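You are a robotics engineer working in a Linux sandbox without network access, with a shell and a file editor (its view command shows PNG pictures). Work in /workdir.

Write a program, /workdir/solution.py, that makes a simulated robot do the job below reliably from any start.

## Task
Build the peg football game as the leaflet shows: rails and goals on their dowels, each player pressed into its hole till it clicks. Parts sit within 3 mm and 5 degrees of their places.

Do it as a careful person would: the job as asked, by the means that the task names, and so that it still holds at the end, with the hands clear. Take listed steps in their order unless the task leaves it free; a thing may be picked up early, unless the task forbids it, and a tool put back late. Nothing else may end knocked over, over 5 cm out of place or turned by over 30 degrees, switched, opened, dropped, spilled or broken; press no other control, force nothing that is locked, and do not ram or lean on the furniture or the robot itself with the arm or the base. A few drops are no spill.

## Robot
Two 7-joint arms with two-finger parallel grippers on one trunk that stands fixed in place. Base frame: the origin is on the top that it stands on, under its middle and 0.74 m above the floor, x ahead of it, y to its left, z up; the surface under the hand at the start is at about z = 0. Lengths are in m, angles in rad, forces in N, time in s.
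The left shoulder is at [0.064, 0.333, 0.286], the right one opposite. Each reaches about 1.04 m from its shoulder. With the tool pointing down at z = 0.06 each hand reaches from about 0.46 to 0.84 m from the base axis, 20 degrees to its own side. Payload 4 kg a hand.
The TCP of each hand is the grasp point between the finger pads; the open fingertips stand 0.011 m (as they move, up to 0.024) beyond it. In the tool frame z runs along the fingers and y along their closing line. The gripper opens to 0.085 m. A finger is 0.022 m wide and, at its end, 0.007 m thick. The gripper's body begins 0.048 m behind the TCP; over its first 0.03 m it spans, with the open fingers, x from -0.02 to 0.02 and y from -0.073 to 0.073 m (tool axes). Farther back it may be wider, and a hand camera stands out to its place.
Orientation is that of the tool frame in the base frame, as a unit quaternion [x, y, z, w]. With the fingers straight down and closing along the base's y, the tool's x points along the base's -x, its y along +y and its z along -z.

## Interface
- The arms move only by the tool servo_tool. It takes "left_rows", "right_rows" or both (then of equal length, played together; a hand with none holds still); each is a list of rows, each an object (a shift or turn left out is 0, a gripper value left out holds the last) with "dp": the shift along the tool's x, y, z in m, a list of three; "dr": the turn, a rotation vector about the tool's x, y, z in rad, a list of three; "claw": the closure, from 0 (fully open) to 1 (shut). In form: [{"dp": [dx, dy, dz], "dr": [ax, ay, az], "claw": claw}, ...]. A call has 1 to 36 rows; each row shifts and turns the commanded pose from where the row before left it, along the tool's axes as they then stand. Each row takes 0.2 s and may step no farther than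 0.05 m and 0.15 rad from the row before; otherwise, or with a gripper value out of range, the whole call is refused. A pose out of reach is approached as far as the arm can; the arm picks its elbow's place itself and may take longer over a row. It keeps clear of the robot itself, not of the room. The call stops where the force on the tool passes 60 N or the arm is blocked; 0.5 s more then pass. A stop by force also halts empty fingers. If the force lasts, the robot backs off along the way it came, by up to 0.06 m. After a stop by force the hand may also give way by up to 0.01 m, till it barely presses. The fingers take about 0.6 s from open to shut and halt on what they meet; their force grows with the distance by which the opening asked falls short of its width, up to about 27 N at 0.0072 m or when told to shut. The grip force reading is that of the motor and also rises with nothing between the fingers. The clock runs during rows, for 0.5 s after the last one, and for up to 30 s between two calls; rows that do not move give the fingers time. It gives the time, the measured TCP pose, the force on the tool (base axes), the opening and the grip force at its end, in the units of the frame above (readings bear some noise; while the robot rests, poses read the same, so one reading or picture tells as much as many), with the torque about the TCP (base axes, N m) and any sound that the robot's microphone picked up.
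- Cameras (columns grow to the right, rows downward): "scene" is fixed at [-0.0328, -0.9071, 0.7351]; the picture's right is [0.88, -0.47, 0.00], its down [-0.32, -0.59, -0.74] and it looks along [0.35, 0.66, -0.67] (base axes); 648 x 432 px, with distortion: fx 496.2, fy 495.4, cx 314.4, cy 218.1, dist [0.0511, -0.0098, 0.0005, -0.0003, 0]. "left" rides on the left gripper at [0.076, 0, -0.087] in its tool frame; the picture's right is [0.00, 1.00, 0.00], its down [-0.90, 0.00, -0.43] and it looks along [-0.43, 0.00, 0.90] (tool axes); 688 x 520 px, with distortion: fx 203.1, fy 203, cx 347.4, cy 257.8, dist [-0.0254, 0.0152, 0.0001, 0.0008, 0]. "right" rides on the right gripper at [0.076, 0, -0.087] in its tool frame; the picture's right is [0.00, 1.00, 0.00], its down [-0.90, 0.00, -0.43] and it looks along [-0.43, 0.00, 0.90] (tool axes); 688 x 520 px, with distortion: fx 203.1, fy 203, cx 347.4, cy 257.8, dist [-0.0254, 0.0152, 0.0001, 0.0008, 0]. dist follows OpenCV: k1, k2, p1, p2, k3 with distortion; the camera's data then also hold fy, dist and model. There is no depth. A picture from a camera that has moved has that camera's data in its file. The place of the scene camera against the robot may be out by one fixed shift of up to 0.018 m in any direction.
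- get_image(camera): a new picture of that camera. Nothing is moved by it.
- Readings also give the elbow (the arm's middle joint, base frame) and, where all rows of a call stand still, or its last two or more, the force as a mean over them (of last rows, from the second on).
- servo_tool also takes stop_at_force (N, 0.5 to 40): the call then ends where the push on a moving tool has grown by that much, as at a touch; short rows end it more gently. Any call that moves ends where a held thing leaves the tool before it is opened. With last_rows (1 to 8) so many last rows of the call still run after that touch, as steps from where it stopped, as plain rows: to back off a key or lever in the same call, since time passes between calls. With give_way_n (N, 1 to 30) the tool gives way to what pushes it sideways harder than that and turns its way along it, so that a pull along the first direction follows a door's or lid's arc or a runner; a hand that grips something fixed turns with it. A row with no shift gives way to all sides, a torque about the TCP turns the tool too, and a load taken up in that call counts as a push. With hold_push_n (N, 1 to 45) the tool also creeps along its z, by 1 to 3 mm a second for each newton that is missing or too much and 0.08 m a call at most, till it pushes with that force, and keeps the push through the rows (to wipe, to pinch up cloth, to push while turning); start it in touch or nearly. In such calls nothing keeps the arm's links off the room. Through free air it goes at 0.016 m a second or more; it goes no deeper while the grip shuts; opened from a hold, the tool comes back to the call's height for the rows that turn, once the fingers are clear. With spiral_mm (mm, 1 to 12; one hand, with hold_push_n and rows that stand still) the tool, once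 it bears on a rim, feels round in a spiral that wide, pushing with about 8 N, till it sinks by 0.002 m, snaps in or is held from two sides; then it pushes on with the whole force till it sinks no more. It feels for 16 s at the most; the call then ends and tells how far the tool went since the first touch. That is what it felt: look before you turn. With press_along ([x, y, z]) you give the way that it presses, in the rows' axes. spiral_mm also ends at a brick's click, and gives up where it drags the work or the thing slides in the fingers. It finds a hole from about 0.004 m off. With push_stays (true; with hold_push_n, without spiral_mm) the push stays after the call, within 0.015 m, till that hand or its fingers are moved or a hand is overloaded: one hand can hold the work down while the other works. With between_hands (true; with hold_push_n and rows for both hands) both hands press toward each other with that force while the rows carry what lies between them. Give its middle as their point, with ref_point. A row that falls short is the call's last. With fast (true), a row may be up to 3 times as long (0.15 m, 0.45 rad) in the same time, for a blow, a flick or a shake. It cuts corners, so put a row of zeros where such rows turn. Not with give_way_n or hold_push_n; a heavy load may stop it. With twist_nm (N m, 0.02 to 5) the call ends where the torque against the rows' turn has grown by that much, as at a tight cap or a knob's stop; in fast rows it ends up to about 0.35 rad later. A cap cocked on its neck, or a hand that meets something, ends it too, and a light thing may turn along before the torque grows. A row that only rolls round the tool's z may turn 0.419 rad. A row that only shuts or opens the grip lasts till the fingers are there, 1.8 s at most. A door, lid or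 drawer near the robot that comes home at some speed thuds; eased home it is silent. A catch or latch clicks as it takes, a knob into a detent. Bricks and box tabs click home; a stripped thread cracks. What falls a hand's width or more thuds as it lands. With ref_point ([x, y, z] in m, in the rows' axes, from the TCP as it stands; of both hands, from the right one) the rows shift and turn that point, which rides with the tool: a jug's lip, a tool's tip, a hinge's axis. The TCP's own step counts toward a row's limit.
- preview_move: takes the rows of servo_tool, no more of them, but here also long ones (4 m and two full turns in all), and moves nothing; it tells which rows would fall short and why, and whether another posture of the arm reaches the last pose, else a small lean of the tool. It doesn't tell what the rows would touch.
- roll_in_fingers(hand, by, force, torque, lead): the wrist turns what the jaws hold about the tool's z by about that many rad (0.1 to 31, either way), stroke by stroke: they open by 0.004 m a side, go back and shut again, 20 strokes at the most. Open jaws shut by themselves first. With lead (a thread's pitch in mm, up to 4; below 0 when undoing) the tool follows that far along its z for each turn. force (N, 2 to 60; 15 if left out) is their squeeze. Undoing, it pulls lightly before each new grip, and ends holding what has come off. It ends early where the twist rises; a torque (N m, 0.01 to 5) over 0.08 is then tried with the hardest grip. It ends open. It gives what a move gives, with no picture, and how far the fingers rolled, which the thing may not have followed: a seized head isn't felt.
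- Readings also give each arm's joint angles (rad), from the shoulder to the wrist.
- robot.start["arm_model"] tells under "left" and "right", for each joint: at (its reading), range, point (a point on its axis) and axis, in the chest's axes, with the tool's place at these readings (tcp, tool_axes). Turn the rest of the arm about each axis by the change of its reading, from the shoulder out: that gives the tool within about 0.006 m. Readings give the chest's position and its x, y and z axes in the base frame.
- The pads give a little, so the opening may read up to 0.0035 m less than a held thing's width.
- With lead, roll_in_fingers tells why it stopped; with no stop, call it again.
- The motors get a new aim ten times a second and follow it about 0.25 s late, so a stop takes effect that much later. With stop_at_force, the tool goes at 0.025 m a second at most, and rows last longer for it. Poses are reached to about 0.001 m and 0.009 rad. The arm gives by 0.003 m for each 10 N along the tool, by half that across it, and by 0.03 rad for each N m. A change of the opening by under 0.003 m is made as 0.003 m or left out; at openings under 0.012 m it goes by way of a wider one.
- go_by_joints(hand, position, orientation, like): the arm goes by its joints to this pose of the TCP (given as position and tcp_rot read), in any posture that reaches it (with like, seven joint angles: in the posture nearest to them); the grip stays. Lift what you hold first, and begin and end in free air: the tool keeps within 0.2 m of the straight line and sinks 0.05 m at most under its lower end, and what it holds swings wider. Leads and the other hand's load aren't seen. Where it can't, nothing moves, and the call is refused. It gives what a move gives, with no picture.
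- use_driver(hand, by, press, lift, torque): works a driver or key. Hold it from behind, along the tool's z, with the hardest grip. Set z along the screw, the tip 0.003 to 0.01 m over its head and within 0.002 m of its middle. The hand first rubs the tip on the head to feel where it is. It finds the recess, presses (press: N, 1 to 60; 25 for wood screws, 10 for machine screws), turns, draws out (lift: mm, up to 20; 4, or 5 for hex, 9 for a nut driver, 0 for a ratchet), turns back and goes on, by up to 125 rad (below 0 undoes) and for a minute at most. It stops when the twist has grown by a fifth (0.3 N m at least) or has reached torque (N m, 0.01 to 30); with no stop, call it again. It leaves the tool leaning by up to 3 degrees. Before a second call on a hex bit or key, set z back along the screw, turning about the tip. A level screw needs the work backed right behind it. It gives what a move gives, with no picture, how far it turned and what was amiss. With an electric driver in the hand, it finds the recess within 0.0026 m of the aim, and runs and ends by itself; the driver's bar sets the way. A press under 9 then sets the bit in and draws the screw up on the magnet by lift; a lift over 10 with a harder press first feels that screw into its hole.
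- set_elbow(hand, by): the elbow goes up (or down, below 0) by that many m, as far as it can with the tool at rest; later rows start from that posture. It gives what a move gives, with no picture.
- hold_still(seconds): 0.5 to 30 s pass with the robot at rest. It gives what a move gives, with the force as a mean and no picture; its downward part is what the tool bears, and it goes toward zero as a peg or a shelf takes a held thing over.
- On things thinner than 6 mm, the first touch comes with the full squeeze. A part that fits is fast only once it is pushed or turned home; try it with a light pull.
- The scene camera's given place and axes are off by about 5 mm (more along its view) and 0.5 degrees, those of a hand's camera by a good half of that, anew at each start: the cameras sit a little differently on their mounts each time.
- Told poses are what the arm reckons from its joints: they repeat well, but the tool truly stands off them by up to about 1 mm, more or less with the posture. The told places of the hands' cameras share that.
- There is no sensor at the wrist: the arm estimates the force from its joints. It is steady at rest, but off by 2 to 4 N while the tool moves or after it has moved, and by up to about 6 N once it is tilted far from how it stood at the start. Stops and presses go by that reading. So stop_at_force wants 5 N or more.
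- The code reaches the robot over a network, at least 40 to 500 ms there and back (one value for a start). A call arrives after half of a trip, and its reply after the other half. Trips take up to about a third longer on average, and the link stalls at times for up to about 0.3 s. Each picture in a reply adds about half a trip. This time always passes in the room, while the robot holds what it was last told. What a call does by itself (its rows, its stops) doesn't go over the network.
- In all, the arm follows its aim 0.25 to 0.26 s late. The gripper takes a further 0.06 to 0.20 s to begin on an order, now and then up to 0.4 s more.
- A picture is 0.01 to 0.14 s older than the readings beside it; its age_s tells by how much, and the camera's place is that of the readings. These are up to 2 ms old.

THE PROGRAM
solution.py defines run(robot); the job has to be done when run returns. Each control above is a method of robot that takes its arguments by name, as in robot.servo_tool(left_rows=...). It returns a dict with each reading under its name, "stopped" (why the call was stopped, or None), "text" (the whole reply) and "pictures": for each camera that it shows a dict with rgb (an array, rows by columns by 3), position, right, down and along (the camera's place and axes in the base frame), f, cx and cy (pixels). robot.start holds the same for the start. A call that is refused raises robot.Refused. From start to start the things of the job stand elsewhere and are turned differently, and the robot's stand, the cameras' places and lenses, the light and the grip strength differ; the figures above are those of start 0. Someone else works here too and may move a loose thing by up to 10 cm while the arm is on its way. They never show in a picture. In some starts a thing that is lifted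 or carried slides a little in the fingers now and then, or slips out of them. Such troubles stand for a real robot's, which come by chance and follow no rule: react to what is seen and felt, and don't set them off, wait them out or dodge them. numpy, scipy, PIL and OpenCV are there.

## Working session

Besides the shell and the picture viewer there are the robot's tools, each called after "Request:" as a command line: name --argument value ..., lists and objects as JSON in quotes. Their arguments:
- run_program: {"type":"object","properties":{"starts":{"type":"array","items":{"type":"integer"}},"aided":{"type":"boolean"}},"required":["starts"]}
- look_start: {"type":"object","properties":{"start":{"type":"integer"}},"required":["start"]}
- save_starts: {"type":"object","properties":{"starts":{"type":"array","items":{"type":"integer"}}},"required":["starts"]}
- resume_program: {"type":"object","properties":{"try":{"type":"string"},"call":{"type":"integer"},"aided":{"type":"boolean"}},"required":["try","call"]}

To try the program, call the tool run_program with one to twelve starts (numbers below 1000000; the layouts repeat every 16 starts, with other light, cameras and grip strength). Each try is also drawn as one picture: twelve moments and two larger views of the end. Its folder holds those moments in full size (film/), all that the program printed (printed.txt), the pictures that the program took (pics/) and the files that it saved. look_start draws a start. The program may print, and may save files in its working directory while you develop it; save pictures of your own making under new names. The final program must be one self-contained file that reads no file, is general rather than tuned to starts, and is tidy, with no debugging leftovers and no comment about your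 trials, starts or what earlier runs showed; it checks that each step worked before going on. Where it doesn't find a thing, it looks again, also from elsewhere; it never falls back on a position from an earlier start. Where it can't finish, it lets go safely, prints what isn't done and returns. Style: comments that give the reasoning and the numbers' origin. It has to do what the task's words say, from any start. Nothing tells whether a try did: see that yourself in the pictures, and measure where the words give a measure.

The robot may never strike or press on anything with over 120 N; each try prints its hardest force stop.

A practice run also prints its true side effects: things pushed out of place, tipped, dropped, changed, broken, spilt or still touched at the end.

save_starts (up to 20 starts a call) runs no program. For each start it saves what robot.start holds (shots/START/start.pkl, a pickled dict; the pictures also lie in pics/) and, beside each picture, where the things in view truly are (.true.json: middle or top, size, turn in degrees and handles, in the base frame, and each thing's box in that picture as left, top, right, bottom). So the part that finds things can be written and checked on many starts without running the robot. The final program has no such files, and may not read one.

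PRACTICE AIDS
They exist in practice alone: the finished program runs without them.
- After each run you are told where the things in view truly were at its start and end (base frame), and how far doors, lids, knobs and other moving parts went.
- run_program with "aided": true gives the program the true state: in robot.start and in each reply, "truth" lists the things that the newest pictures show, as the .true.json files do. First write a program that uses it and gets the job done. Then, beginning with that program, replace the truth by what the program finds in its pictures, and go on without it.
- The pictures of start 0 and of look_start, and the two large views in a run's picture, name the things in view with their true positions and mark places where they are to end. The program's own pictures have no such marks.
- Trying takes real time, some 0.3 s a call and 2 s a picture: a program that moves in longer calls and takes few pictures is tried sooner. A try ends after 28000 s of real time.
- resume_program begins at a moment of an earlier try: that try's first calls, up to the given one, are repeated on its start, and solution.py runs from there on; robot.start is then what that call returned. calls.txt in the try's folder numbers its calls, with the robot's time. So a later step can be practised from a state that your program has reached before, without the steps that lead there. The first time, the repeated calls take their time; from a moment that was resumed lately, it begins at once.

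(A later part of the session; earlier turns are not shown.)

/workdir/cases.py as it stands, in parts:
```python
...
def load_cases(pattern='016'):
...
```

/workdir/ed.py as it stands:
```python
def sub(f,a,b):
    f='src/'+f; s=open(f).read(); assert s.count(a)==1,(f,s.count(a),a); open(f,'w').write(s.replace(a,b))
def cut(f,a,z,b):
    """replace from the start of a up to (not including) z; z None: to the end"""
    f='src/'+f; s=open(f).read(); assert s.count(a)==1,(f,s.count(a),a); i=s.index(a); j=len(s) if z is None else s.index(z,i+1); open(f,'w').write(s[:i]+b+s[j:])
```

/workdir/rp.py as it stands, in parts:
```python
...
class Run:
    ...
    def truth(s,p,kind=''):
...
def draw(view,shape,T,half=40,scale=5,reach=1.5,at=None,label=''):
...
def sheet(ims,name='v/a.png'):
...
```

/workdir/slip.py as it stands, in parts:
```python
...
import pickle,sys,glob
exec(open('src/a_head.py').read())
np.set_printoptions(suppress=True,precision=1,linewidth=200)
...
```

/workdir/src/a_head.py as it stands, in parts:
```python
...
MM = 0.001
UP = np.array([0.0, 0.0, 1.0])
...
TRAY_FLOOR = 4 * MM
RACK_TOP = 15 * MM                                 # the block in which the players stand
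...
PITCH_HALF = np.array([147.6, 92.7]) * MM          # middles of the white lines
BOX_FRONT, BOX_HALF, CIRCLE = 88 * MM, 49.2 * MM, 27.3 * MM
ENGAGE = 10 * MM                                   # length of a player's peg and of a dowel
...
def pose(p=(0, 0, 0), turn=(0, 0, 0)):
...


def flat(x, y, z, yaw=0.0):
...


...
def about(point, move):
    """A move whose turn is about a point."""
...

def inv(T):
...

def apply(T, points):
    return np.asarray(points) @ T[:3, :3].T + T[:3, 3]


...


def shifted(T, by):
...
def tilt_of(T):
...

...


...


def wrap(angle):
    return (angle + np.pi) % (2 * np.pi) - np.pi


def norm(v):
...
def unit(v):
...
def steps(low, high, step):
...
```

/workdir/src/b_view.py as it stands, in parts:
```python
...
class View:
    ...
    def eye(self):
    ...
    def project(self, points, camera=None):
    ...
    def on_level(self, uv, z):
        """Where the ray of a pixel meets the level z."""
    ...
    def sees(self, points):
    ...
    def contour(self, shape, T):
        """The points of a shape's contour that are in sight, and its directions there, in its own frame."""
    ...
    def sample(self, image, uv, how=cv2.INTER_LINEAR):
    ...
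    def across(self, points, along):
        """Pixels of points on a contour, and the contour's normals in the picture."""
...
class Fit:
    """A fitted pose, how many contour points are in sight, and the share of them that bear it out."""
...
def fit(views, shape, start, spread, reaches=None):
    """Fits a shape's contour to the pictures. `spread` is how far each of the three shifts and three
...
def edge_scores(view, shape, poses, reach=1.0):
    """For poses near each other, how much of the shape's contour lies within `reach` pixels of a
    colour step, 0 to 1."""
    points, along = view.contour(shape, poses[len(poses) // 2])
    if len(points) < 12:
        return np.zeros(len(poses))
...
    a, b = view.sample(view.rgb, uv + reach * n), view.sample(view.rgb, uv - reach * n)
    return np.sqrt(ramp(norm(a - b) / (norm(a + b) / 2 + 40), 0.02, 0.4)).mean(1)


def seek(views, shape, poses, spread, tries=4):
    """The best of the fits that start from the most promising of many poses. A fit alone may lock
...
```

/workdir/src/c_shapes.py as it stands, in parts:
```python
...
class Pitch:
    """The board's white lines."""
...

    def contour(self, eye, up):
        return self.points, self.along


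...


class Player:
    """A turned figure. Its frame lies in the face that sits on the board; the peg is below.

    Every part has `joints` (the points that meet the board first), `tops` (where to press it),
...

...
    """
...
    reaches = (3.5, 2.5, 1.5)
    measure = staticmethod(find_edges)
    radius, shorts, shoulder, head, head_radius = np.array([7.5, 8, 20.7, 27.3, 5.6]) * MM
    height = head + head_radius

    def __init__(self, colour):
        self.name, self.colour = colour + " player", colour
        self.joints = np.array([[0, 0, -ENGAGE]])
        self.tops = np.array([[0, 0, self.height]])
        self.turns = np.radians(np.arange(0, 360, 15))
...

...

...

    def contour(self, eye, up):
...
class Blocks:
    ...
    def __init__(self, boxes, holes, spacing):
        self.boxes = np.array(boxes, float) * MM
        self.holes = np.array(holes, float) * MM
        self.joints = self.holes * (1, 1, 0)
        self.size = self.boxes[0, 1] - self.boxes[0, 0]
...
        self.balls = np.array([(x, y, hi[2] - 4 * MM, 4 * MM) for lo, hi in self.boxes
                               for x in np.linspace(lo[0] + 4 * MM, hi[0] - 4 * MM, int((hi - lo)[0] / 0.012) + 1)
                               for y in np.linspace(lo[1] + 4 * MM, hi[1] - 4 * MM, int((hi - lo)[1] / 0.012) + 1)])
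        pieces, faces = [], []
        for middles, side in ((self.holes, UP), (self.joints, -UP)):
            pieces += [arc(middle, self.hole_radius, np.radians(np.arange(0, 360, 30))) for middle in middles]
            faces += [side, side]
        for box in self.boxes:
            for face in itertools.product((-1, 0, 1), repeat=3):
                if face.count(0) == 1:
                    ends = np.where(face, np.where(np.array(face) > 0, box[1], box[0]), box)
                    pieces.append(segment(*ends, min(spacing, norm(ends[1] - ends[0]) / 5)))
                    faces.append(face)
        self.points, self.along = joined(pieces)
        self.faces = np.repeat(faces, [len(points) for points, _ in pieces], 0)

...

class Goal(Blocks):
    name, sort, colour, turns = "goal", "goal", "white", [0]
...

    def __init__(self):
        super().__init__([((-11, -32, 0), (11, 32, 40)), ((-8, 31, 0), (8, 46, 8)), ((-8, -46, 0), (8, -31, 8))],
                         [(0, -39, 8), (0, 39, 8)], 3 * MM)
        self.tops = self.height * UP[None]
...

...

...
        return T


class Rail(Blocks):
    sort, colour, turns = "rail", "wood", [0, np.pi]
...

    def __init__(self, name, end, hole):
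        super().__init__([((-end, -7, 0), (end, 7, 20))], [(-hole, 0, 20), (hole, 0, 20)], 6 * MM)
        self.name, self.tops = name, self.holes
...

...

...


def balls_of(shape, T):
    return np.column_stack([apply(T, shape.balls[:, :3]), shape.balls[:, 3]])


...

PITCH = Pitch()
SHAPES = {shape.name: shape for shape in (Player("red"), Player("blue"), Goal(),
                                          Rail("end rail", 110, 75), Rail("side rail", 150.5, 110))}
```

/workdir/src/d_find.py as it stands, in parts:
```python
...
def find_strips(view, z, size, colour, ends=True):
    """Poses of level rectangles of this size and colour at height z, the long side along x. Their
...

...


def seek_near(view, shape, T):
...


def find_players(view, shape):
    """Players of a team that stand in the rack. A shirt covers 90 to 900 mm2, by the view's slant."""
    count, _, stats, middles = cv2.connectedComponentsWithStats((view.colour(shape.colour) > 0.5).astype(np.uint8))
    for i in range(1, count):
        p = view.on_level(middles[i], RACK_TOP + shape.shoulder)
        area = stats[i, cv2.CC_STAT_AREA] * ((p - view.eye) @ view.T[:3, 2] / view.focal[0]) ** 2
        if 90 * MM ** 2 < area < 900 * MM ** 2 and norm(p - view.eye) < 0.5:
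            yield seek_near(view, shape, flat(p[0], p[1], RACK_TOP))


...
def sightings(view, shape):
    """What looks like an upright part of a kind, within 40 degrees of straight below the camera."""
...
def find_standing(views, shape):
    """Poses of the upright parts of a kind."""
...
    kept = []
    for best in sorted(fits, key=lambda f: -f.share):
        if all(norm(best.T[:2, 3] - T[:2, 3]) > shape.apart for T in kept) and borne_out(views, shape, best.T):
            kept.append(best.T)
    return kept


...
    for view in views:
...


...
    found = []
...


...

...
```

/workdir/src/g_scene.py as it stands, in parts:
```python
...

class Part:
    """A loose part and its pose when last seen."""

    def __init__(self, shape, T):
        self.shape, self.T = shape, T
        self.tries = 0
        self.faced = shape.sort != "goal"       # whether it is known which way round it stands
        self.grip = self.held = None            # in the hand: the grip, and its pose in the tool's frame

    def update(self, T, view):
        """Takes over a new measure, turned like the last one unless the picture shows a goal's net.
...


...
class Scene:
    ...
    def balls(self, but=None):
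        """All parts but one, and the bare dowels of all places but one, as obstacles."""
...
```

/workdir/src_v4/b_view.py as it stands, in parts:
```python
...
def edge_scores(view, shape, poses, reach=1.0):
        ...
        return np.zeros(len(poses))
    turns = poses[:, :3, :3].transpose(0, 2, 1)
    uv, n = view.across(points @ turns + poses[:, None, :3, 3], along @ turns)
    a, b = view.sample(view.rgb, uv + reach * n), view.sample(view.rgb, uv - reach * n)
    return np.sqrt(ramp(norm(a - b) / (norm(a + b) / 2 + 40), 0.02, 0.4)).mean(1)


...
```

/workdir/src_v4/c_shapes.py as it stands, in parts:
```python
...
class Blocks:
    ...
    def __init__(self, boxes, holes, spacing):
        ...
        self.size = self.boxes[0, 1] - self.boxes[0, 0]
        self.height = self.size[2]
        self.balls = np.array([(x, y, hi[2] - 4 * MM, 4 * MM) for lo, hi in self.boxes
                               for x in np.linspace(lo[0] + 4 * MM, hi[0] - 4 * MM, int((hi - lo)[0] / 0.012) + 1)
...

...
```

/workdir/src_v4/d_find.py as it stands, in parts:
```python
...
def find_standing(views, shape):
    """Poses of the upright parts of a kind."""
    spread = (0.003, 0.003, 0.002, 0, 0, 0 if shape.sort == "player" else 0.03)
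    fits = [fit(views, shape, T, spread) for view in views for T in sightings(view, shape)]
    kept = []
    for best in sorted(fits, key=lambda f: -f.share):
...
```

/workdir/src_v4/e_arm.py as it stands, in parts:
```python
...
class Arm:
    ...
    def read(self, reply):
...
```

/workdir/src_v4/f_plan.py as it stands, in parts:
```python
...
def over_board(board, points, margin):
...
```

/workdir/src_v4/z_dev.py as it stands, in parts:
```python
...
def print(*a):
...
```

View /workdir/v/a.png

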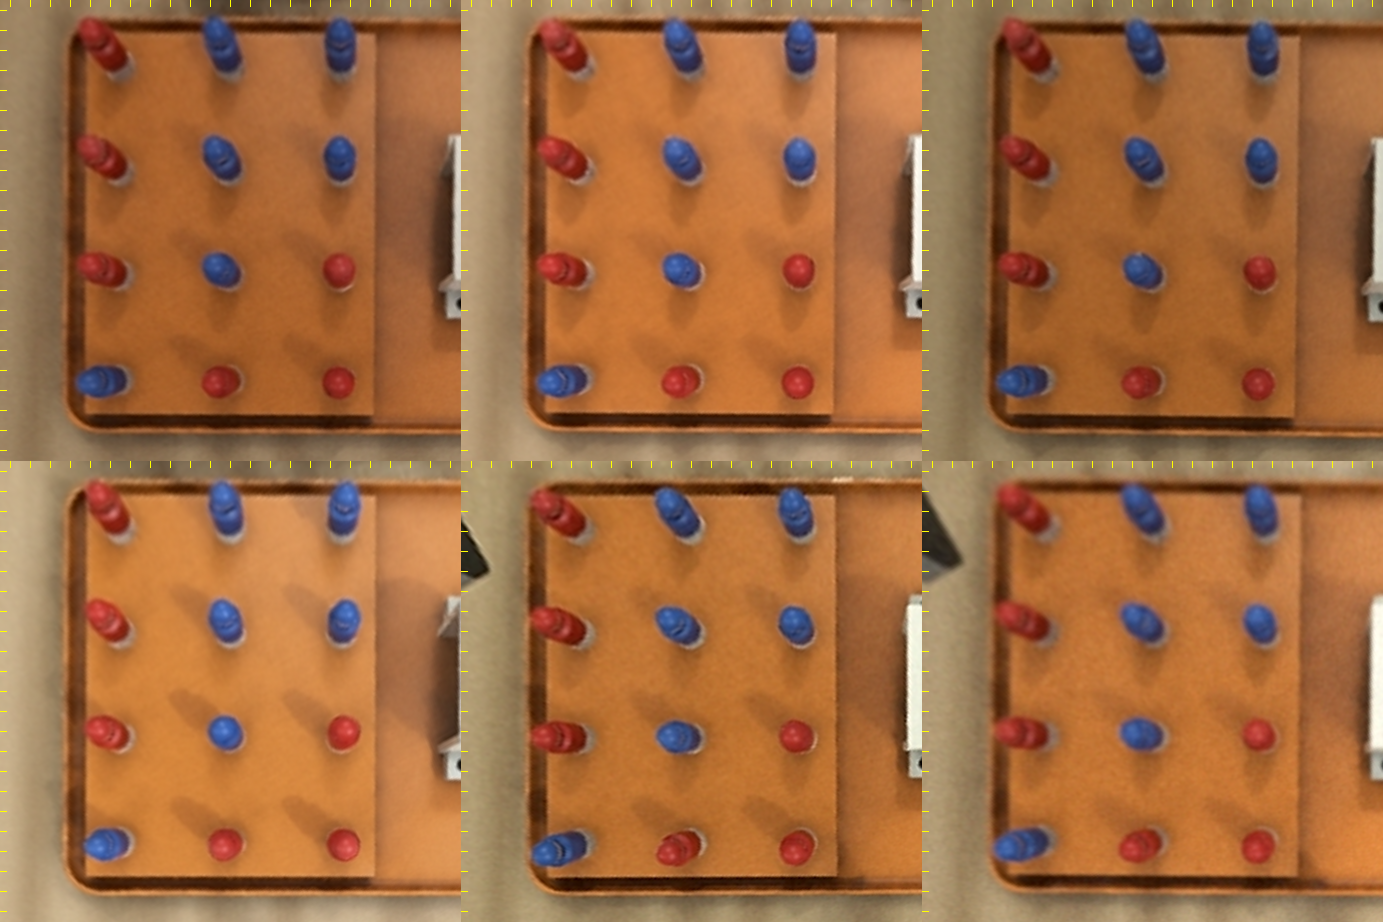

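```bash
cd /workdir && rm -rf src_v4 && cp -r src src_v4 && cat > e1.py <<'E'
from ed import *
# ---- head
sub('a_head.py','''RACK_TOP = 15 * MM                                 # the block in which the players stand
''','''RACK_TOP = 15 * MM                                 # the block in which the players stand
RACK_RIM = 17 * MM                                 # it reaches this far beyond the outer ones
''')
sub('a_head.py','''def wrap(angle):''','''def upright(T):
    return T[..., 2, 2] > 0.7


def levelled(T, up):
    """A pose turned by the least angle that makes one of its own directions point up."""
    now = T[:3, :3] @ up
    return about(T[:3, 3], pose(turn=unit(np.cross(now, UP)) * np.arccos(np.clip(now[2], -1, 1)))) @ T


def wrap(angle):''')
sub('a_head.py','''def apply(T, points):
    return np.asarray(points) @ T[:3, :3].T + T[:3, 3]
''','''def apply(T, points):
    return np.asarray(points) @ T[:3, :3].T + T[:3, 3]


def apply_each(poses, points):
    return points @ poses[:, :3, :3].transpose(0, 2, 1) + poses[:, None, :3, 3]
''')
sub('b_view.py','''    turns = poses[:, :3, :3].transpose(0, 2, 1)
    uv, n = view.across(points @ turns + poses[:, None, :3, 3], along @ turns)
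''','''    uv, n = view.across(apply_each(poses, points), along @ poses[:, :3, :3].transpose(0, 2, 1))
''')
# ---- shapes
cut('c_shapes.py','class Player:','    def contour(self, eye, up):\n        if np.hypot','''def rolled(degrees, z, yaw=0.0):
    """Poses of a part that is rolled about x, through the point z mm above its base."""
    return [pose(turn=(roll, 0, 0)) @ flat(0, 0, -z * MM, yaw) for roll in np.radians(degrees)]


class Player:
    """A turned figure. Its frame lies in the face that sits on the board; the peg is below.

    Every part has `joints` (the points that meet the board first), `tops` (where to press it),
    `turns` (that leave it the same), `balls` (x, y, z, radius; they stand for it as an obstacle) and
    a `lever` (about half its length). Two sightings less than `apart` from each other are of one part.

    A fallen part is found by its `marks`: strips that it shows from above, each with its size in
    mm, its colour and the ways the part may lie under it. A strip's ends may differ in height by
    `slope`. `patches` are points that show its colours, and `sure` is a share of the contour that
    fits on shadows, prints and other things stay under.
    """
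    sort, apart, lever, slope, sure = "player", 20 * MM, 20 * MM, 0, 0.68
    reaches = (3.5, 2.5, 1.5)
    measure = staticmethod(find_edges)
    radius, shorts, shoulder, head, head_radius = np.array([7.5, 8, 20.7, 27.3, 5.6]) * MM
    height = head + head_radius

    def __init__(self, colour):
        self.name, self.colour = colour + " player", colour
        self.joints = np.array([[0, 0, -ENGAGE]])
        self.tops = np.array([[0, 0, self.height]])
        self.turns = np.radians(np.arange(0, 360, 15))
        self.balls = np.array([[0, 0, -6, 4], [0, 0, 7, 7.5], [0, 0, 16, 7.5], [0, 0, 25.4, 7.5]]) * MM
        self.marks = [((15, 8), "white", rolled([-90, 90, -60, 60], 4)), ((14, 14), colour, rolled([0], 20))]

    def patches(self, T):
        if tilt_of(T) < 0.6:
            return [(self.colour, np.outer([15, 18, 21], MM * UP))]
        return [(self.colour, np.outer([12, 15, 18], MM * UP)), ("white", np.outer([3, 5], MM * UP))]

    def right_way_up(self, T):
        """Of the poses that look alike, the one for which the grips are made: its x points down."""
        return T @ flat(0, 0, 0, np.arctan2(-T[2, 1], -T[2, 0]))

''')
sub('c_shapes.py','''        self.height = self.size[2]
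''','''        self.height, self.lever = self.size[2], norm(self.joints[0])
''')
cut('c_shapes.py','class Goal(Blocks):','PITCH = Pitch()','''class Goal(Blocks):
    name, sort, colour, turns = "goal", "goal", "white", [0]
    apart, slope, sure = 20 * MM, 8 * MM, 0.72

    def __init__(self):
        super().__init__([((-11, -32, 0), (11, 32, 40)), ((-8, 31, 0), (8, 46, 8)), ((-8, -46, 0), (8, -31, 8))],
                         [(0, -39, 8), (0, 39, 8)], 3 * MM)
        self.tops = self.height * UP[None]
        self.marks = [((60, width), "white", rolled(range(0, 360, 20), 20, np.pi / 2)) for width in (24, 42)]

    def patches(self, T):
        return [("white", np.array(list(itertools.product((-7, 7), (-29, 29), (6, 34)))) * MM)]

    def right_way_up(self, T):
        return T


class Rail(Blocks):
    sort, colour, turns = "rail", "wood", [0, np.pi]
    apart, slope, sure = 13 * MM, 60 * MM, 0.8

    def __init__(self, name, end, hole):
        super().__init__([((-end, -7, 0), (end, 7, 20))], [(-hole, 0, 20), (hole, 0, 20)], 6 * MM)
        self.name, self.tops = name, self.holes
        self.marks = [((2 * end - 20, width), "brown", rolled(range(0, 180, 20), 10)) for width in (14, 20)]

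    def patches(self, T):
        return [("brown", np.array([(x * self.size[0], 0, 10 * MM) for x in np.linspace(-0.47, 0.47, 12)]))]

    def right_way_up(self, T):
        """Its holes go right through, so top and underside look alike."""
        return T @ pose(self.height * UP, (np.pi, 0, 0)) if T[2, 2] < 0 else T


def balls_of(shape, T):
    return np.column_stack([apply(T, shape.balls[:, :3]), shape.balls[:, 3]])


def spaces(a, b):
    """How far each of one set of balls is from the nearest of another."""
    return (norm(a[:, None, :3] - b[:, :3]) - a[:, None, 3] - b[:, 3]).min(1, initial=1.0)


''')
cut('g_scene.py','def balls_of(shape, T):','class Part:','')
# ---- finder
cut('d_find.py','def seek_near(view, shape, T):','def find_players','''def resting(shape, T, shift, rise, tilt=0.0):
    """The spread of the pose of a part at rest. It may have turned by as much as its ends have shifted."""
    return shift, shift, rise, tilt, tilt, 0 if shape.sort == "player" and upright(T) else shift / shape.lever


def seek_near(view, shape, T):
    """A part within 8 mm of a pose, resting as it did."""
    spread, axes = resting(shape, T, 2 * MM, 0), flat(*T[:3, 3], np.arctan2(T[1, 0], T[0, 0]))
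    within, shifts = inv(axes) @ T, steps(-8, 8, 1) * MM
    poses = [axes @ flat(x, y, 0, turn) @ within for turn in np.unique(steps(-2, 2, 1) * spread[5])
             for x in shifts for y in shifts]
    return seek([view], shape, poses, spread)


''')
sub('d_find.py','''    spread = (0.003, 0.003, 0.002, 0, 0, 0 if shape.sort == "player" else 0.03)
    fits = [fit(views, shape, T, spread) for view in views for T in sightings(view, shape)]
''','''    fits = [fit(views, shape, T, resting(shape, T, 3 * MM, 2 * MM)) for view in views for T in sightings(view, shape)]
''')
open('src/d_find.py','a').write('''

def likeness(views, shape, poses, reach=1.0):
    """For poses near each other, how well the pictures show a part's contour and colours, 0 to 1."""
    middle, scores = poses[len(poses) // 2], []
    for view in views:
        scores.append(edge_scores(view, shape, poses, reach))
        for colour, points in shape.patches(middle):
            points = points[view.sees(apply(middle, points))]
            fits = view.sample(view.colour(colour), view.project(apply_each(poses, points))).mean(1) if len(points) else 0
            scores[-1] = scores[-1] * np.sqrt(fits)
    return np.mean(scores, 0)


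def poses_under(views, view, shape, strip, size, ways):
    """The likeliest poses of a part that shows a strip in one of the pictures, with their likeness.
    That picture leaves open how high the strip's ends lie, from 5 mm to the top of a seated goal."""
    levels = steps(5, 65, 5) * MM
    ends = view.project(apply(strip, [(-size[0] / 2, 0, 0), (size[0] / 2, 0, 0)]))
    a, b = (np.array([view.on_level(uv, z) for z in levels]) for uv in ends)
    i, j = np.nonzero(np.abs(levels[:, None] - levels) <= shape.slope + 1e-6)
    x = unit(b[j] - a[i])
    y = unit(np.cross(UP, x))
    frames = np.tile(np.eye(4), (len(i), 1, 1))
    frames[:, :3] = np.stack([x, y, np.cross(x, y), (a[i] + b[j]) / 2], -1)
    frames = np.concatenate([frames @ pose((0, k * max(size[1] / 7, 2 * MM), 0)) for k in range(-2, 3)])
    found = []
    for way in ways:
        scores = likeness(views, shape, frames @ way, 1.5 if shape.sort == "player" else 2.0)
        found.append((scores.max(), frames[scores.argmax()] @ way))
    return sorted(found, key=lambda f: -f[0])[:2]


def find_fallen(views, shape, known):
    """The pose of a part that lies in any way and is none of the known things (balls), or None."""
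    guesses, found = [], []
    for view, (size, colour, ways) in itertools.product(views, shape.marks):
        size = np.array(size) * MM
        for strip in find_strips(view, 0.03, size, colour, ends=shape.sort == "player"):
            guesses += poses_under(views, view, shape, strip, size, ways)

    def is_new(T):
        return np.median(spaces(balls_of(shape, T), known)) > -2 * MM

    tilt = 0.1 if shape.sort == "goal" else 0.03
    for T in [T for _, T in sorted(guesses, key=lambda guess: -guess[0]) if is_new(T)][:10]:
        if shape.sort == "rail":
            # Its long edges fit anywhere along it; only then is it slid to where its ends are.
            T = fit(views, shape, T, (0.001, 0.003, 0.003, 0.15, tilt, tilt)).T
            slid = np.array([T @ pose((x, 0, 0)) for x in steps(-70, 70, 1) * MM])
            T = slid[likeness(views, shape, slid).argmax()]
        best = fit(views, shape, T, (0.003, 0.003, 0.003, 0.03 if shape.sort == "player" else 0.15, tilt, 0.1))
        like = likeness(views, shape, best.T[None])[0]
        if is_new(best.T):
            found.append((like * best.share, like, best))
    _, like, best = max(found, key=lambda f: f[0], default=(0, 0, Fit(None, 0, 0.0)))
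    note("fallen?", shape.name, round(like, 2), round(best.share, 2), best.count, *([best.T[:3, 3] / MM, round(np.degrees(tilt_of(best.T)))] if like else []))  #DEV
    return shape.right_way_up(best.T) if like > 0.55 and best.share > shape.sure else None
''')
E
python3 e1.py && cat > t10.py <<'E'
exec(open('cases.py').read().split("if __name__")[0])
import time
cv2.setNumThreads(1)
C=load_cases(); kind=sys.argv[1]; only=list(map(int,sys.argv[2:]))
MID={'player':11.5,'goal':20,'rail':10}
N=[]
note=lambda *a:N.append(a)
for k,c in enumerate(C):
    if kind in c['name'] and (not only or k in only):
        shape=SHAPES[c['name']]; V=[c['R'].view(p) for p in c['ps']]; t0=time.time()
        known=c['scene'].balls()
        T=find_fallen(V,shape,known)
        TT=[t for p in c['ps'] for t in c['R'].truth(p,c['name'])]
        def d(T):
            m=apply(T,(0,0,MID[shape.sort]*MM)); t=min(TT,key=lambda t:norm(m-t['centre']),default=None)
            return (99,0,0) if t is None else (round(norm(m-t['centre'])/MM,1),t['tilt'],round(np.degrees(tilt_of(T))))
        s=f"{k} {c['name']} {time.time()-t0:.0f}s {N[-1][2:5]} "+('NONE' if T is None else str(d(T)))
        if T is not None:
            T2=find_fallen(V,shape,np.vstack([known,balls_of(shape,T)])); s+=f" | second {N[-1][2:5]} "+('' if T2 is None else 'ACCEPTED '+str(d(T2)))
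        S=[T for T in find_standing(V,shape) if not over_board(c['scene'].board,T[:3,3],0.01) and d(T)[0]>2.5 and all(norm(T[:3,3]-p.T[:3,3])>0.005 for p in c['scene'].loose)]
        if S: s+=' | standing wrong '+str([d(T) for T in S])
        print(s,flush=True)
E
export OMP_NUM_THREADS=1 OPENBLAS_NUM_THREADS=1; (python3 t10.py player > /tmp/p.txt 2>&1 & python3 t10.py goal > /tmp/g.txt 2>&1; wait); cat /tmp/p.txt /tmp/g.txt
```

```text
0 red player 1s (0.73, 0.76, 201) (0.6, 90, 90) | second (0.3, 0.45, 143) 
1 blue player 1s (0.87, 0.79, 201) (0.5, 90, 90) | second (0.65, 0.57, 193) 
2 blue player 1s (0.9, 0.79, 201) (104.8, 0, 90) | second (0.88, 0.74, 201) ACCEPTED (0.9, 0, 1)
6 red player 1s (0.9, 0.77, 201) (1.1, 1, 0) | second (0.57, 0.49, 170) 
7 blue player 1s (0.91, 0.88, 201) (1.1, 90, 90) | second (0.54, 0.45, 201) 
8 blue player 1s (0.82, 0.75, 201) (1.9, 2, 1) | second (0.45, 0.48, 201) 
14 red player 1s (0.86, 0.82, 201) (0.6, 90, 90) | second (0.33, 0.4, 134) 
15 blue player 1s (0.84, 0.84, 201) (0.3, 90, 90) | second (0.44, 0.54, 125) 
16 blue player 2s (0.87, 0.88, 201) (2.1, 90, 90) | second (0.76, 0.87, 201) ACCEPTED (0.6, 90, 90)
22 red player 1s (0.77, 0.84, 170) (1.7, 0, 1) | second (0.24, 0.4, 157) 
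23 blue player 1s (0.7, 0.73, 201) (1.8, 0, 1) | second (0.59, 0.46, 170)  | standing wrong [(52.1, 0, 0)]
24 blue player 1s (0.81, 0.77, 201) (1.6, 1, 0) | second (0.63, 0.74, 170) ACCEPTED (3.1, 0, 1)
29 red player 1s (0.88, 0.81, 201) (1.7, 90, 90) | second (0.31, 0.5, 167) 
30 blue player 1s (0.87, 0.8, 201) (0.8, 90, 90) | second (0.64, 0.52, 170)  | standing wrong [(19.2, 90, 0)]
31 blue player 1s (0.92, 0.75, 201) (106.3, 90, 0) | second (0.87, 0.78, 201) ACCEPTED (0.7, 90, 90) | standing wrong [(106.3, 90, 0), (19.5, 90, 0)]
37 red player 1s (0.87, 0.88, 170) (1.4, 0, 1) | second (0.5, 0.55, 170) 
38 blue player 1s (0.85, 0.91, 201) (0.9, 90, 90) | second (0.31, 0.39, 154)  | standing wrong [(55.8, 0, 0), (51.3, 0, 0), (4.2, 90, 0)]
39 blue player 1s (0.87, 0.88, 201) (1.0, 90, 90) | second (0.65, 0.87, 201) ACCEPTED (0.3, 90, 90) | standing wrong [(3.7, 90, 0)]
45 red player 1s (0.74, 0.87, 201) (0.4, 90, 90) | second (0.3, 0.4, 134)  | standing wrong [(5.0, 90, 0)]
46 blue player 1s (0.91, 0.95, 201) (0.4, 90, 90) | second (0.6, 0.46, 170)  | standing wrong [(3.3, 90, 0)]
47 blue player 1s (0.91, 0.89, 201) (1.1, 90, 90) | second (0.92, 0.85, 170) ACCEPTED (35.8, 90, 1) | standing wrong [(35.6, 90, 0)]
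53 red player 1s (0.86, 0.87, 201) (1.2, 90, 90) | second (0.66, 0.47, 201) 
54 blue player 1s (0.86, 0.8, 201) (0.3, 90, 90) | second (0.47, 0.36, 185)  | standing wrong [(54.4, 0, 0)]
55 blue player 1s (0.82, 0.79, 201) (1.4, 90, 90) | second (0.81, 0.75, 201) ACCEPTED (1.1, 1, 1)
60 red player 1s (0.74, 0.8, 201) (0.3, 90, 90) | second (0.0, 0.29, 138)  | standing wrong [(7.1, 90, 0)]
61 blue player 1s (0.83, 0.8, 201) (0.7, 90, 90) | second (0.46, 0.38, 201) 
67 red player 1s (0.87, 0.91, 201) (1.4, 90, 91) | second (0.42, 0.35, 201) 
68 blue player 2s (0.88, 0.71, 201) (1.6, 0, 1) | second (0.5, 0.37, 201) 
69 blue player 1s (0.9, 0.94, 201) (50.4, 0, 90) | second (0.91, 0.79, 170) ACCEPTED (1.1, 0, 1)
75 red player 1s (0.8, 0.93, 201) (1.2, 90, 90) | second (0.45, 0.35, 201) 
76 blue player 1s (0.81, 0.89, 201) (0.3, 90, 90) | second (0.66, 0.57, 201) 
77 blue player 1s (0.76, 0.49, 201) NONE
83 red player 1s (0.67, 0.79, 201) (0.7, 90, 91) | second (0.36, 0.48, 164) 
84 blue player 1s (0.82, 0.83, 201) (1.1, 90, 90) | second (0.47, 0.44, 170) 
3 goal 10s (0.85, 0.92, 427) (0.7, 0, 0) | second (0.59, 0.6, 507) 
9 goal 10s (0.85, 0.87, 434) (0.9, 0, 0) | second (0.59, 0.59, 493) 
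17 goal 11s (0.78, 0.78, 539) (1.1, 37, 36) | second (0.6, 0.57, 494) 
18 goal 12s (0.86, 0.89, 532) (1.1, 90, 94) | second (0.6, 0.51, 432) 
25 goal 12s (0.91, 0.9, 411) (0.2, 0, 0) | second (0.89, 0.89, 492) ACCEPTED (1.1, 107, 110)
32 goal 13s (0.78, 0.83, 490) (0.6, 180, 180) | second (0.71, 0.6, 427) 
33 goal 11s (0.88, 0.91, 429) (1.2, 0, 0) | second (0.62, 0.66, 510) 
40 goal 12s (0.87, 0.87, 444) (1.8, 69, 70) | second (0.63, 0.55, 492) 
48 goal 14s (0.9, 0.89, 397) (1.2, 0, 1) | second (0.67, 0.64, 497) 
49 goal 11s (0.88, 0.88, 432) (0.8, 0, 1) | second (0.61, 0.61, 501) 
56 goal 13s (0.92, 0.89, 423) (0.4, 6, 6) | second (0.67, 0.65, 497) 
62 goal 11s (0.93, 0.94, 418) (0.7, 5, 5) | second (0.66, 0.64, 498) 
70 goal 11s (0.87, 0.92, 421) (1.1, 0, 0) | second (0.62, 0.65, 501) 
78 goal 11s (0.9, 0.88, 474) (1.6, 90, 93) | second (0.57, 0.5, 516) 
79 goal 10s (0.84, 0.84, 425) (1.0, 0, 0) | second (0.59, 0.61, 498) 
85 goal 11s (0.86, 0.89, 433) (0.9, 0, 0) | second (0.61, 0.61, 491) 
```

```bash
cd /workdir && cat > t12.py <<'E'
exec(open('cases.py').read().split("if __name__")[0])
C=load_cases(); ims=[]
N=[]
note=lambda *a:N.append(a)
for k in map(int,sys.argv[1:]):
    c=C[k]; shape=SHAPES[c['name']]; V=[c['R'].view(p) for p in c['ps']]; shape.sure=0
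    T=find_fallen(V,shape,c['scene'].balls()); print(k,N[-1],c['t'])
    for v in V: ims.append(draw(v,shape,T,half=30,scale=7,label=str(k)))
sheet(ims)
E
python3 t12.py 77 38
```

```text
77 ('fallen?', 'blue player', 0.76, 0.49, 201, array([ 204.33, -279.6 ,   17.04]), 3) {'name': 'blue player', 'centre': [0.185, -0.086, 0.008], 'size': [0.015, 0.015, 0.043], 'yaw': -112.0, 'tilt': 90, 'foot_top_z': [-0.001, 0.016]}
38 ('fallen?', 'blue player', 0.85, 0.91, 201, array([ 262.63, -513.45,   22.91]), 90) {'name': 'blue player', 'centre': [0.258, -0.524, 0.022], 'size': [0.015, 0.015, 0.043], 'yaw': -27.0, 'tilt': 90, 'foot_top_z': [0.012, 0.033]}
```

View /workdir/v/a.png

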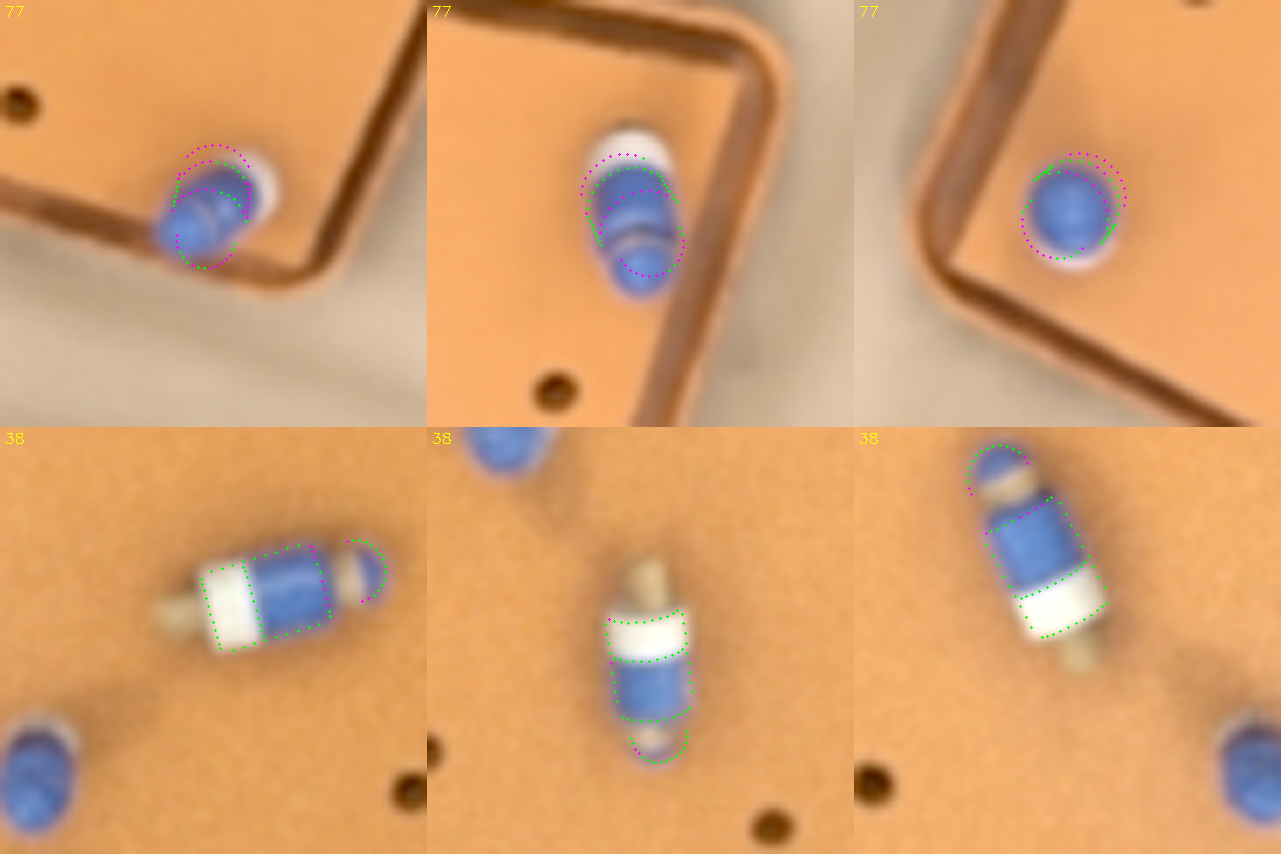

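```bash
cd /workdir && cat > e2.py <<'E'
from ed import *
cut('d_find.py','''        if shape.sort == "rail":
            # Its long edges fit''','''        best = fit(views, shape, T, (0.003, 0.003, 0.003, 0.03 if''','''        if shape.sort == "rail":
            # Its long edges fit anywhere along it; only then is it slid to where its ends are.
            T = fit(views, shape, T, (0.001, 0.003, 0.003, 0.15, tilt, tilt)).T
            near = np.array([T @ pose((x, 0, 0)) for x in steps(-70, 70, 1) * MM])
        else:
            near = np.array([shifted(T, by) for by in itertools.product(steps(-4.5, 4.5, 1.5) * MM, repeat=3)])
        T = near[likeness(views, shape, near).argmax()]
''')
E
python3 e2.py; export OMP_NUM_THREADS=1 OPENBLAS_NUM_THREADS=1; (python3 t10.py player > /tmp/p.txt 2>&1 & python3 t10.py goal > /tmp/g.txt 2>&1; wait); cat /tmp/p.txt /tmp/g.txt | cut -c1-130; python3 cases.py | sed -n 78p
```

```text
0 red player 2s (0.73, 0.76, 201) (0.8, 90, 90) | second (0.31, 0.52, 148) 
1 blue player 1s (0.86, 0.79, 201) (0.5, 90, 90) | second (0.64, 0.5, 194) 
2 blue player 1s (0.9, 0.8, 201) (104.7, 0, 90) | second (0.88, 0.74, 201) ACCEPTED (0.9, 0, 1)
6 red player 1s (0.9, 0.76, 201) (1.2, 1, 0) | second (0.57, 0.44, 170) 
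7 blue player 2s (0.91, 0.88, 201) (1.2, 90, 90) | second (0.61, 0.48, 201) 
8 blue player 1s (0.81, 0.76, 201) (2.2, 2, 1) | second (0.52, 0.44, 201) 
14 red player 1s (0.86, 0.82, 201) (0.5, 90, 90) | second (0.37, 0.46, 134) 
15 blue player 1s (0.84, 0.88, 201) (0.4, 90, 90) | second (0.45, 0.54, 125) 
16 blue player 1s (0.87, 0.88, 201) (1.9, 90, 90) | second (0.76, 0.87, 201) ACCEPTED (0.8, 90, 90)
22 red player 1s (0.77, 0.84, 170) (1.7, 0, 1) | second (0.27, 0.34, 146) 
23 blue player 1s (0.7, 0.73, 201) (2.1, 0, 1) | second (0.59, 0.48, 170)  | standing wrong [(52.1, 0, 0)]
24 blue player 1s (0.81, 0.78, 201) (1.8, 1, 0) | second (0.65, 0.72, 170) ACCEPTED (4.8, 0, 0)
29 red player 1s (0.88, 0.81, 201) (1.7, 90, 90) | second (0.25, 0.75, 65) 
30 blue player 2s (0.87, 0.77, 201) (0.5, 90, 90) | second (0.63, 0.5, 170)  | standing wrong [(19.2, 90, 0)]
31 blue player 2s (0.92, 0.75, 201) (106.3, 90, 0) | second (0.87, 0.78, 201) ACCEPTED (1.0, 90, 90) | standing wrong [(106.3, 90,
37 red player 1s (0.87, 0.89, 170) (1.2, 0, 1) | second (0.49, 0.49, 170) 
38 blue player 1s (0.86, 0.91, 201) (0.7, 90, 90) | second (0.33, 0.42, 111)  | standing wrong [(55.8, 0, 0), (51.3, 0, 0), (4.2, 
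39 blue player 1s (0.87, 0.88, 201) (0.9, 90, 90) | second (0.66, 0.88, 201) ACCEPTED (0.6, 90, 90) | standing wrong [(3.7, 90, 0)
45 red player 1s (0.75, 0.86, 201) (0.4, 90, 90) | second (0.36, 0.42, 119)  | standing wrong [(5.0, 90, 0)]
46 blue player 2s (0.91, 0.94, 201) (0.2, 90, 90) | second (0.64, 0.46, 170)  | standing wrong [(3.3, 90, 0)]
47 blue player 1s (0.9, 0.89, 201) (1.1, 90, 90) | second (0.92, 0.85, 170) ACCEPTED (35.8, 90, 1) | standing wrong [(35.6, 90, 0)
53 red player 1s (0.86, 0.87, 201) (1.2, 90, 90) | second (0.67, 0.51, 201) 
54 blue player 1s (0.86, 0.81, 201) (0.5, 90, 90) | second (0.34, 0.54, 174)  | standing wrong [(54.4, 0, 0)]
55 blue player 1s (0.8, 0.75, 201) (1.2, 1, 1) | second (0.82, 0.7, 201) ACCEPTED (1.6, 90, 90)
60 red player 1s (0.74, 0.79, 201) (0.3, 90, 90) | second (0.0, 0.23, 188)  | standing wrong [(7.1, 90, 0)]
61 blue player 1s (0.83, 0.8, 201) (0.7, 90, 90) | second (0.47, 0.37, 201) 
67 red player 1s (0.87, 0.91, 201) (1.2, 90, 90) | second (0.45, 0.32, 201) 
68 blue player 1s (0.88, 0.73, 201) (1.8, 0, 1) | second (0.52, 0.36, 201) 
69 blue player 1s (0.9, 0.94, 201) (50.3, 0, 90) | second (0.91, 0.81, 170) ACCEPTED (1.2, 0, 1)
75 red player 2s (0.8, 0.93, 201) (1.2, 90, 90) | second (0.45, 0.37, 201) 
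76 blue player 1s (0.81, 0.89, 201) (0.4, 90, 90) | second (0.65, 0.57, 201) 
77 blue player 1s (0.65, 0.62, 181) NONE
83 red player 1s (0.67, 0.79, 201) (0.7, 90, 91) | second (0.42, 0.4, 161) 
84 blue player 1s (0.82, 0.83, 201) (1.1, 90, 90) | second (0.53, 0.45, 170) 
3 goal 11s (0.85, 0.92, 427) (0.7, 0, 0) | second (0.59, 0.6, 508) 
9 goal 10s (0.85, 0.86, 433) (0.9, 0, 0) | second (0.6, 0.59, 493) 
17 goal 11s (0.78, 0.79, 540) (1.0, 37, 36) | second (0.61, 0.58, 496) 
18 goal 11s (0.85, 0.9, 518) (1.3, 90, 95) | second (0.6, 0.46, 426) 
25 goal 12s (0.91, 0.9, 411) (0.2, 0, 0) | second (0.89, 0.88, 493) ACCEPTED (1.0, 107, 110)
32 goal 12s (0.78, 0.83, 490) (0.6, 180, 179) | second (0.71, 0.59, 422) 
33 goal 10s (0.88, 0.91, 429) (1.1, 0, 0) | second (0.62, 0.66, 510) 
40 goal 11s (0.87, 0.87, 444) (1.8, 69, 70) | second (0.62, 0.59, 480) 
48 goal 13s (0.9, 0.88, 397) (1.1, 0, 1) | second (0.68, 0.64, 497) 
49 goal 10s (0.88, 0.88, 432) (0.8, 0, 1) | second (0.61, 0.61, 500) 
56 goal 12s (0.92, 0.89, 424) (0.3, 6, 6) | second (0.67, 0.66, 497) 
62 goal 11s (0.93, 0.93, 418) (0.5, 5, 6) | second (0.66, 0.64, 497) 
70 goal 10s (0.87, 0.92, 420) (1.0, 0, 0) | second (0.62, 0.65, 501) 
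78 goal 11s (0.91, 0.87, 464) (1.8, 90, 98) | second (0.57, 0.5, 516) 
79 goal 9s (0.84, 0.83, 420) (1.0, 0, 0) | second (0.59, 0.62, 499) 
85 goal 10s (0.86, 0.88, 436) (0.8, 0, 0) | second (0.61, 0.61, 490) 
77 start11 blue player [81, 82, 83] 0.13 ([0.185, -0.086, 0.008], -112.0, 90, 203)
```

```bash
cd /workdir && python3 t12.py 77 24 && python3 - <<'E'
exec(open('cases.py').read().split("if __name__")[0])
C=load_cases(); c=C[77]
for p in c['ps']: print(p,[(t['centre'],t['tilt']) for t in c['R'].truth(p,'blue') if norm(np.array(t['centre'])[:2]-(0.204,-0.28))<0.03], c['R'].P[p-1][1])
print(c['R'].mounts)
E
```

```text
77 ('fallen?', 'blue player', 0.65, 0.62, 181, array([171.04, -82.  ,   4.69]), 60) {'name': 'blue player', 'centre': [0.185, -0.086, 0.008], 'size': [0.015, 0.015, 0.043], 'yaw': -112.0, 'tilt': 90, 'foot_top_z': [-0.001, 0.016]}
24 ('fallen?', 'blue player', 0.81, 0.78, 201, array([ 227.84, -197.04,   32.33]), 0) {'name': 'blue player', 'centre': [0.228, -0.197, 0.042], 'size': [0.015, 0.015, 0.043], 'yaw': -3.0, 'tilt': 1, 'foot_top_z': [0.021, 0.064]}
81 [] right
82 [] right
83 [] right
[(9, array([[ 1.  , -0.01,  0.  ,  0.  ],
       [ 0.01,  1.  , -0.  ,  0.  ],
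       [-0.  ,  0.  ,  1.  , -0.  ],
       [ 0.  ,  0.  ,  0.  ,  1.  ]])), (24, array([[ 1.  , -0.01, -0.  , -0.  ],
       [ 0.01,  1.  ,  0.  , -0.  ],
       [-0.  , -0.  ,  1.  , -0.  ],
       [ 0.  ,  0.  ,  0.  ,  1.  ]]))]
```

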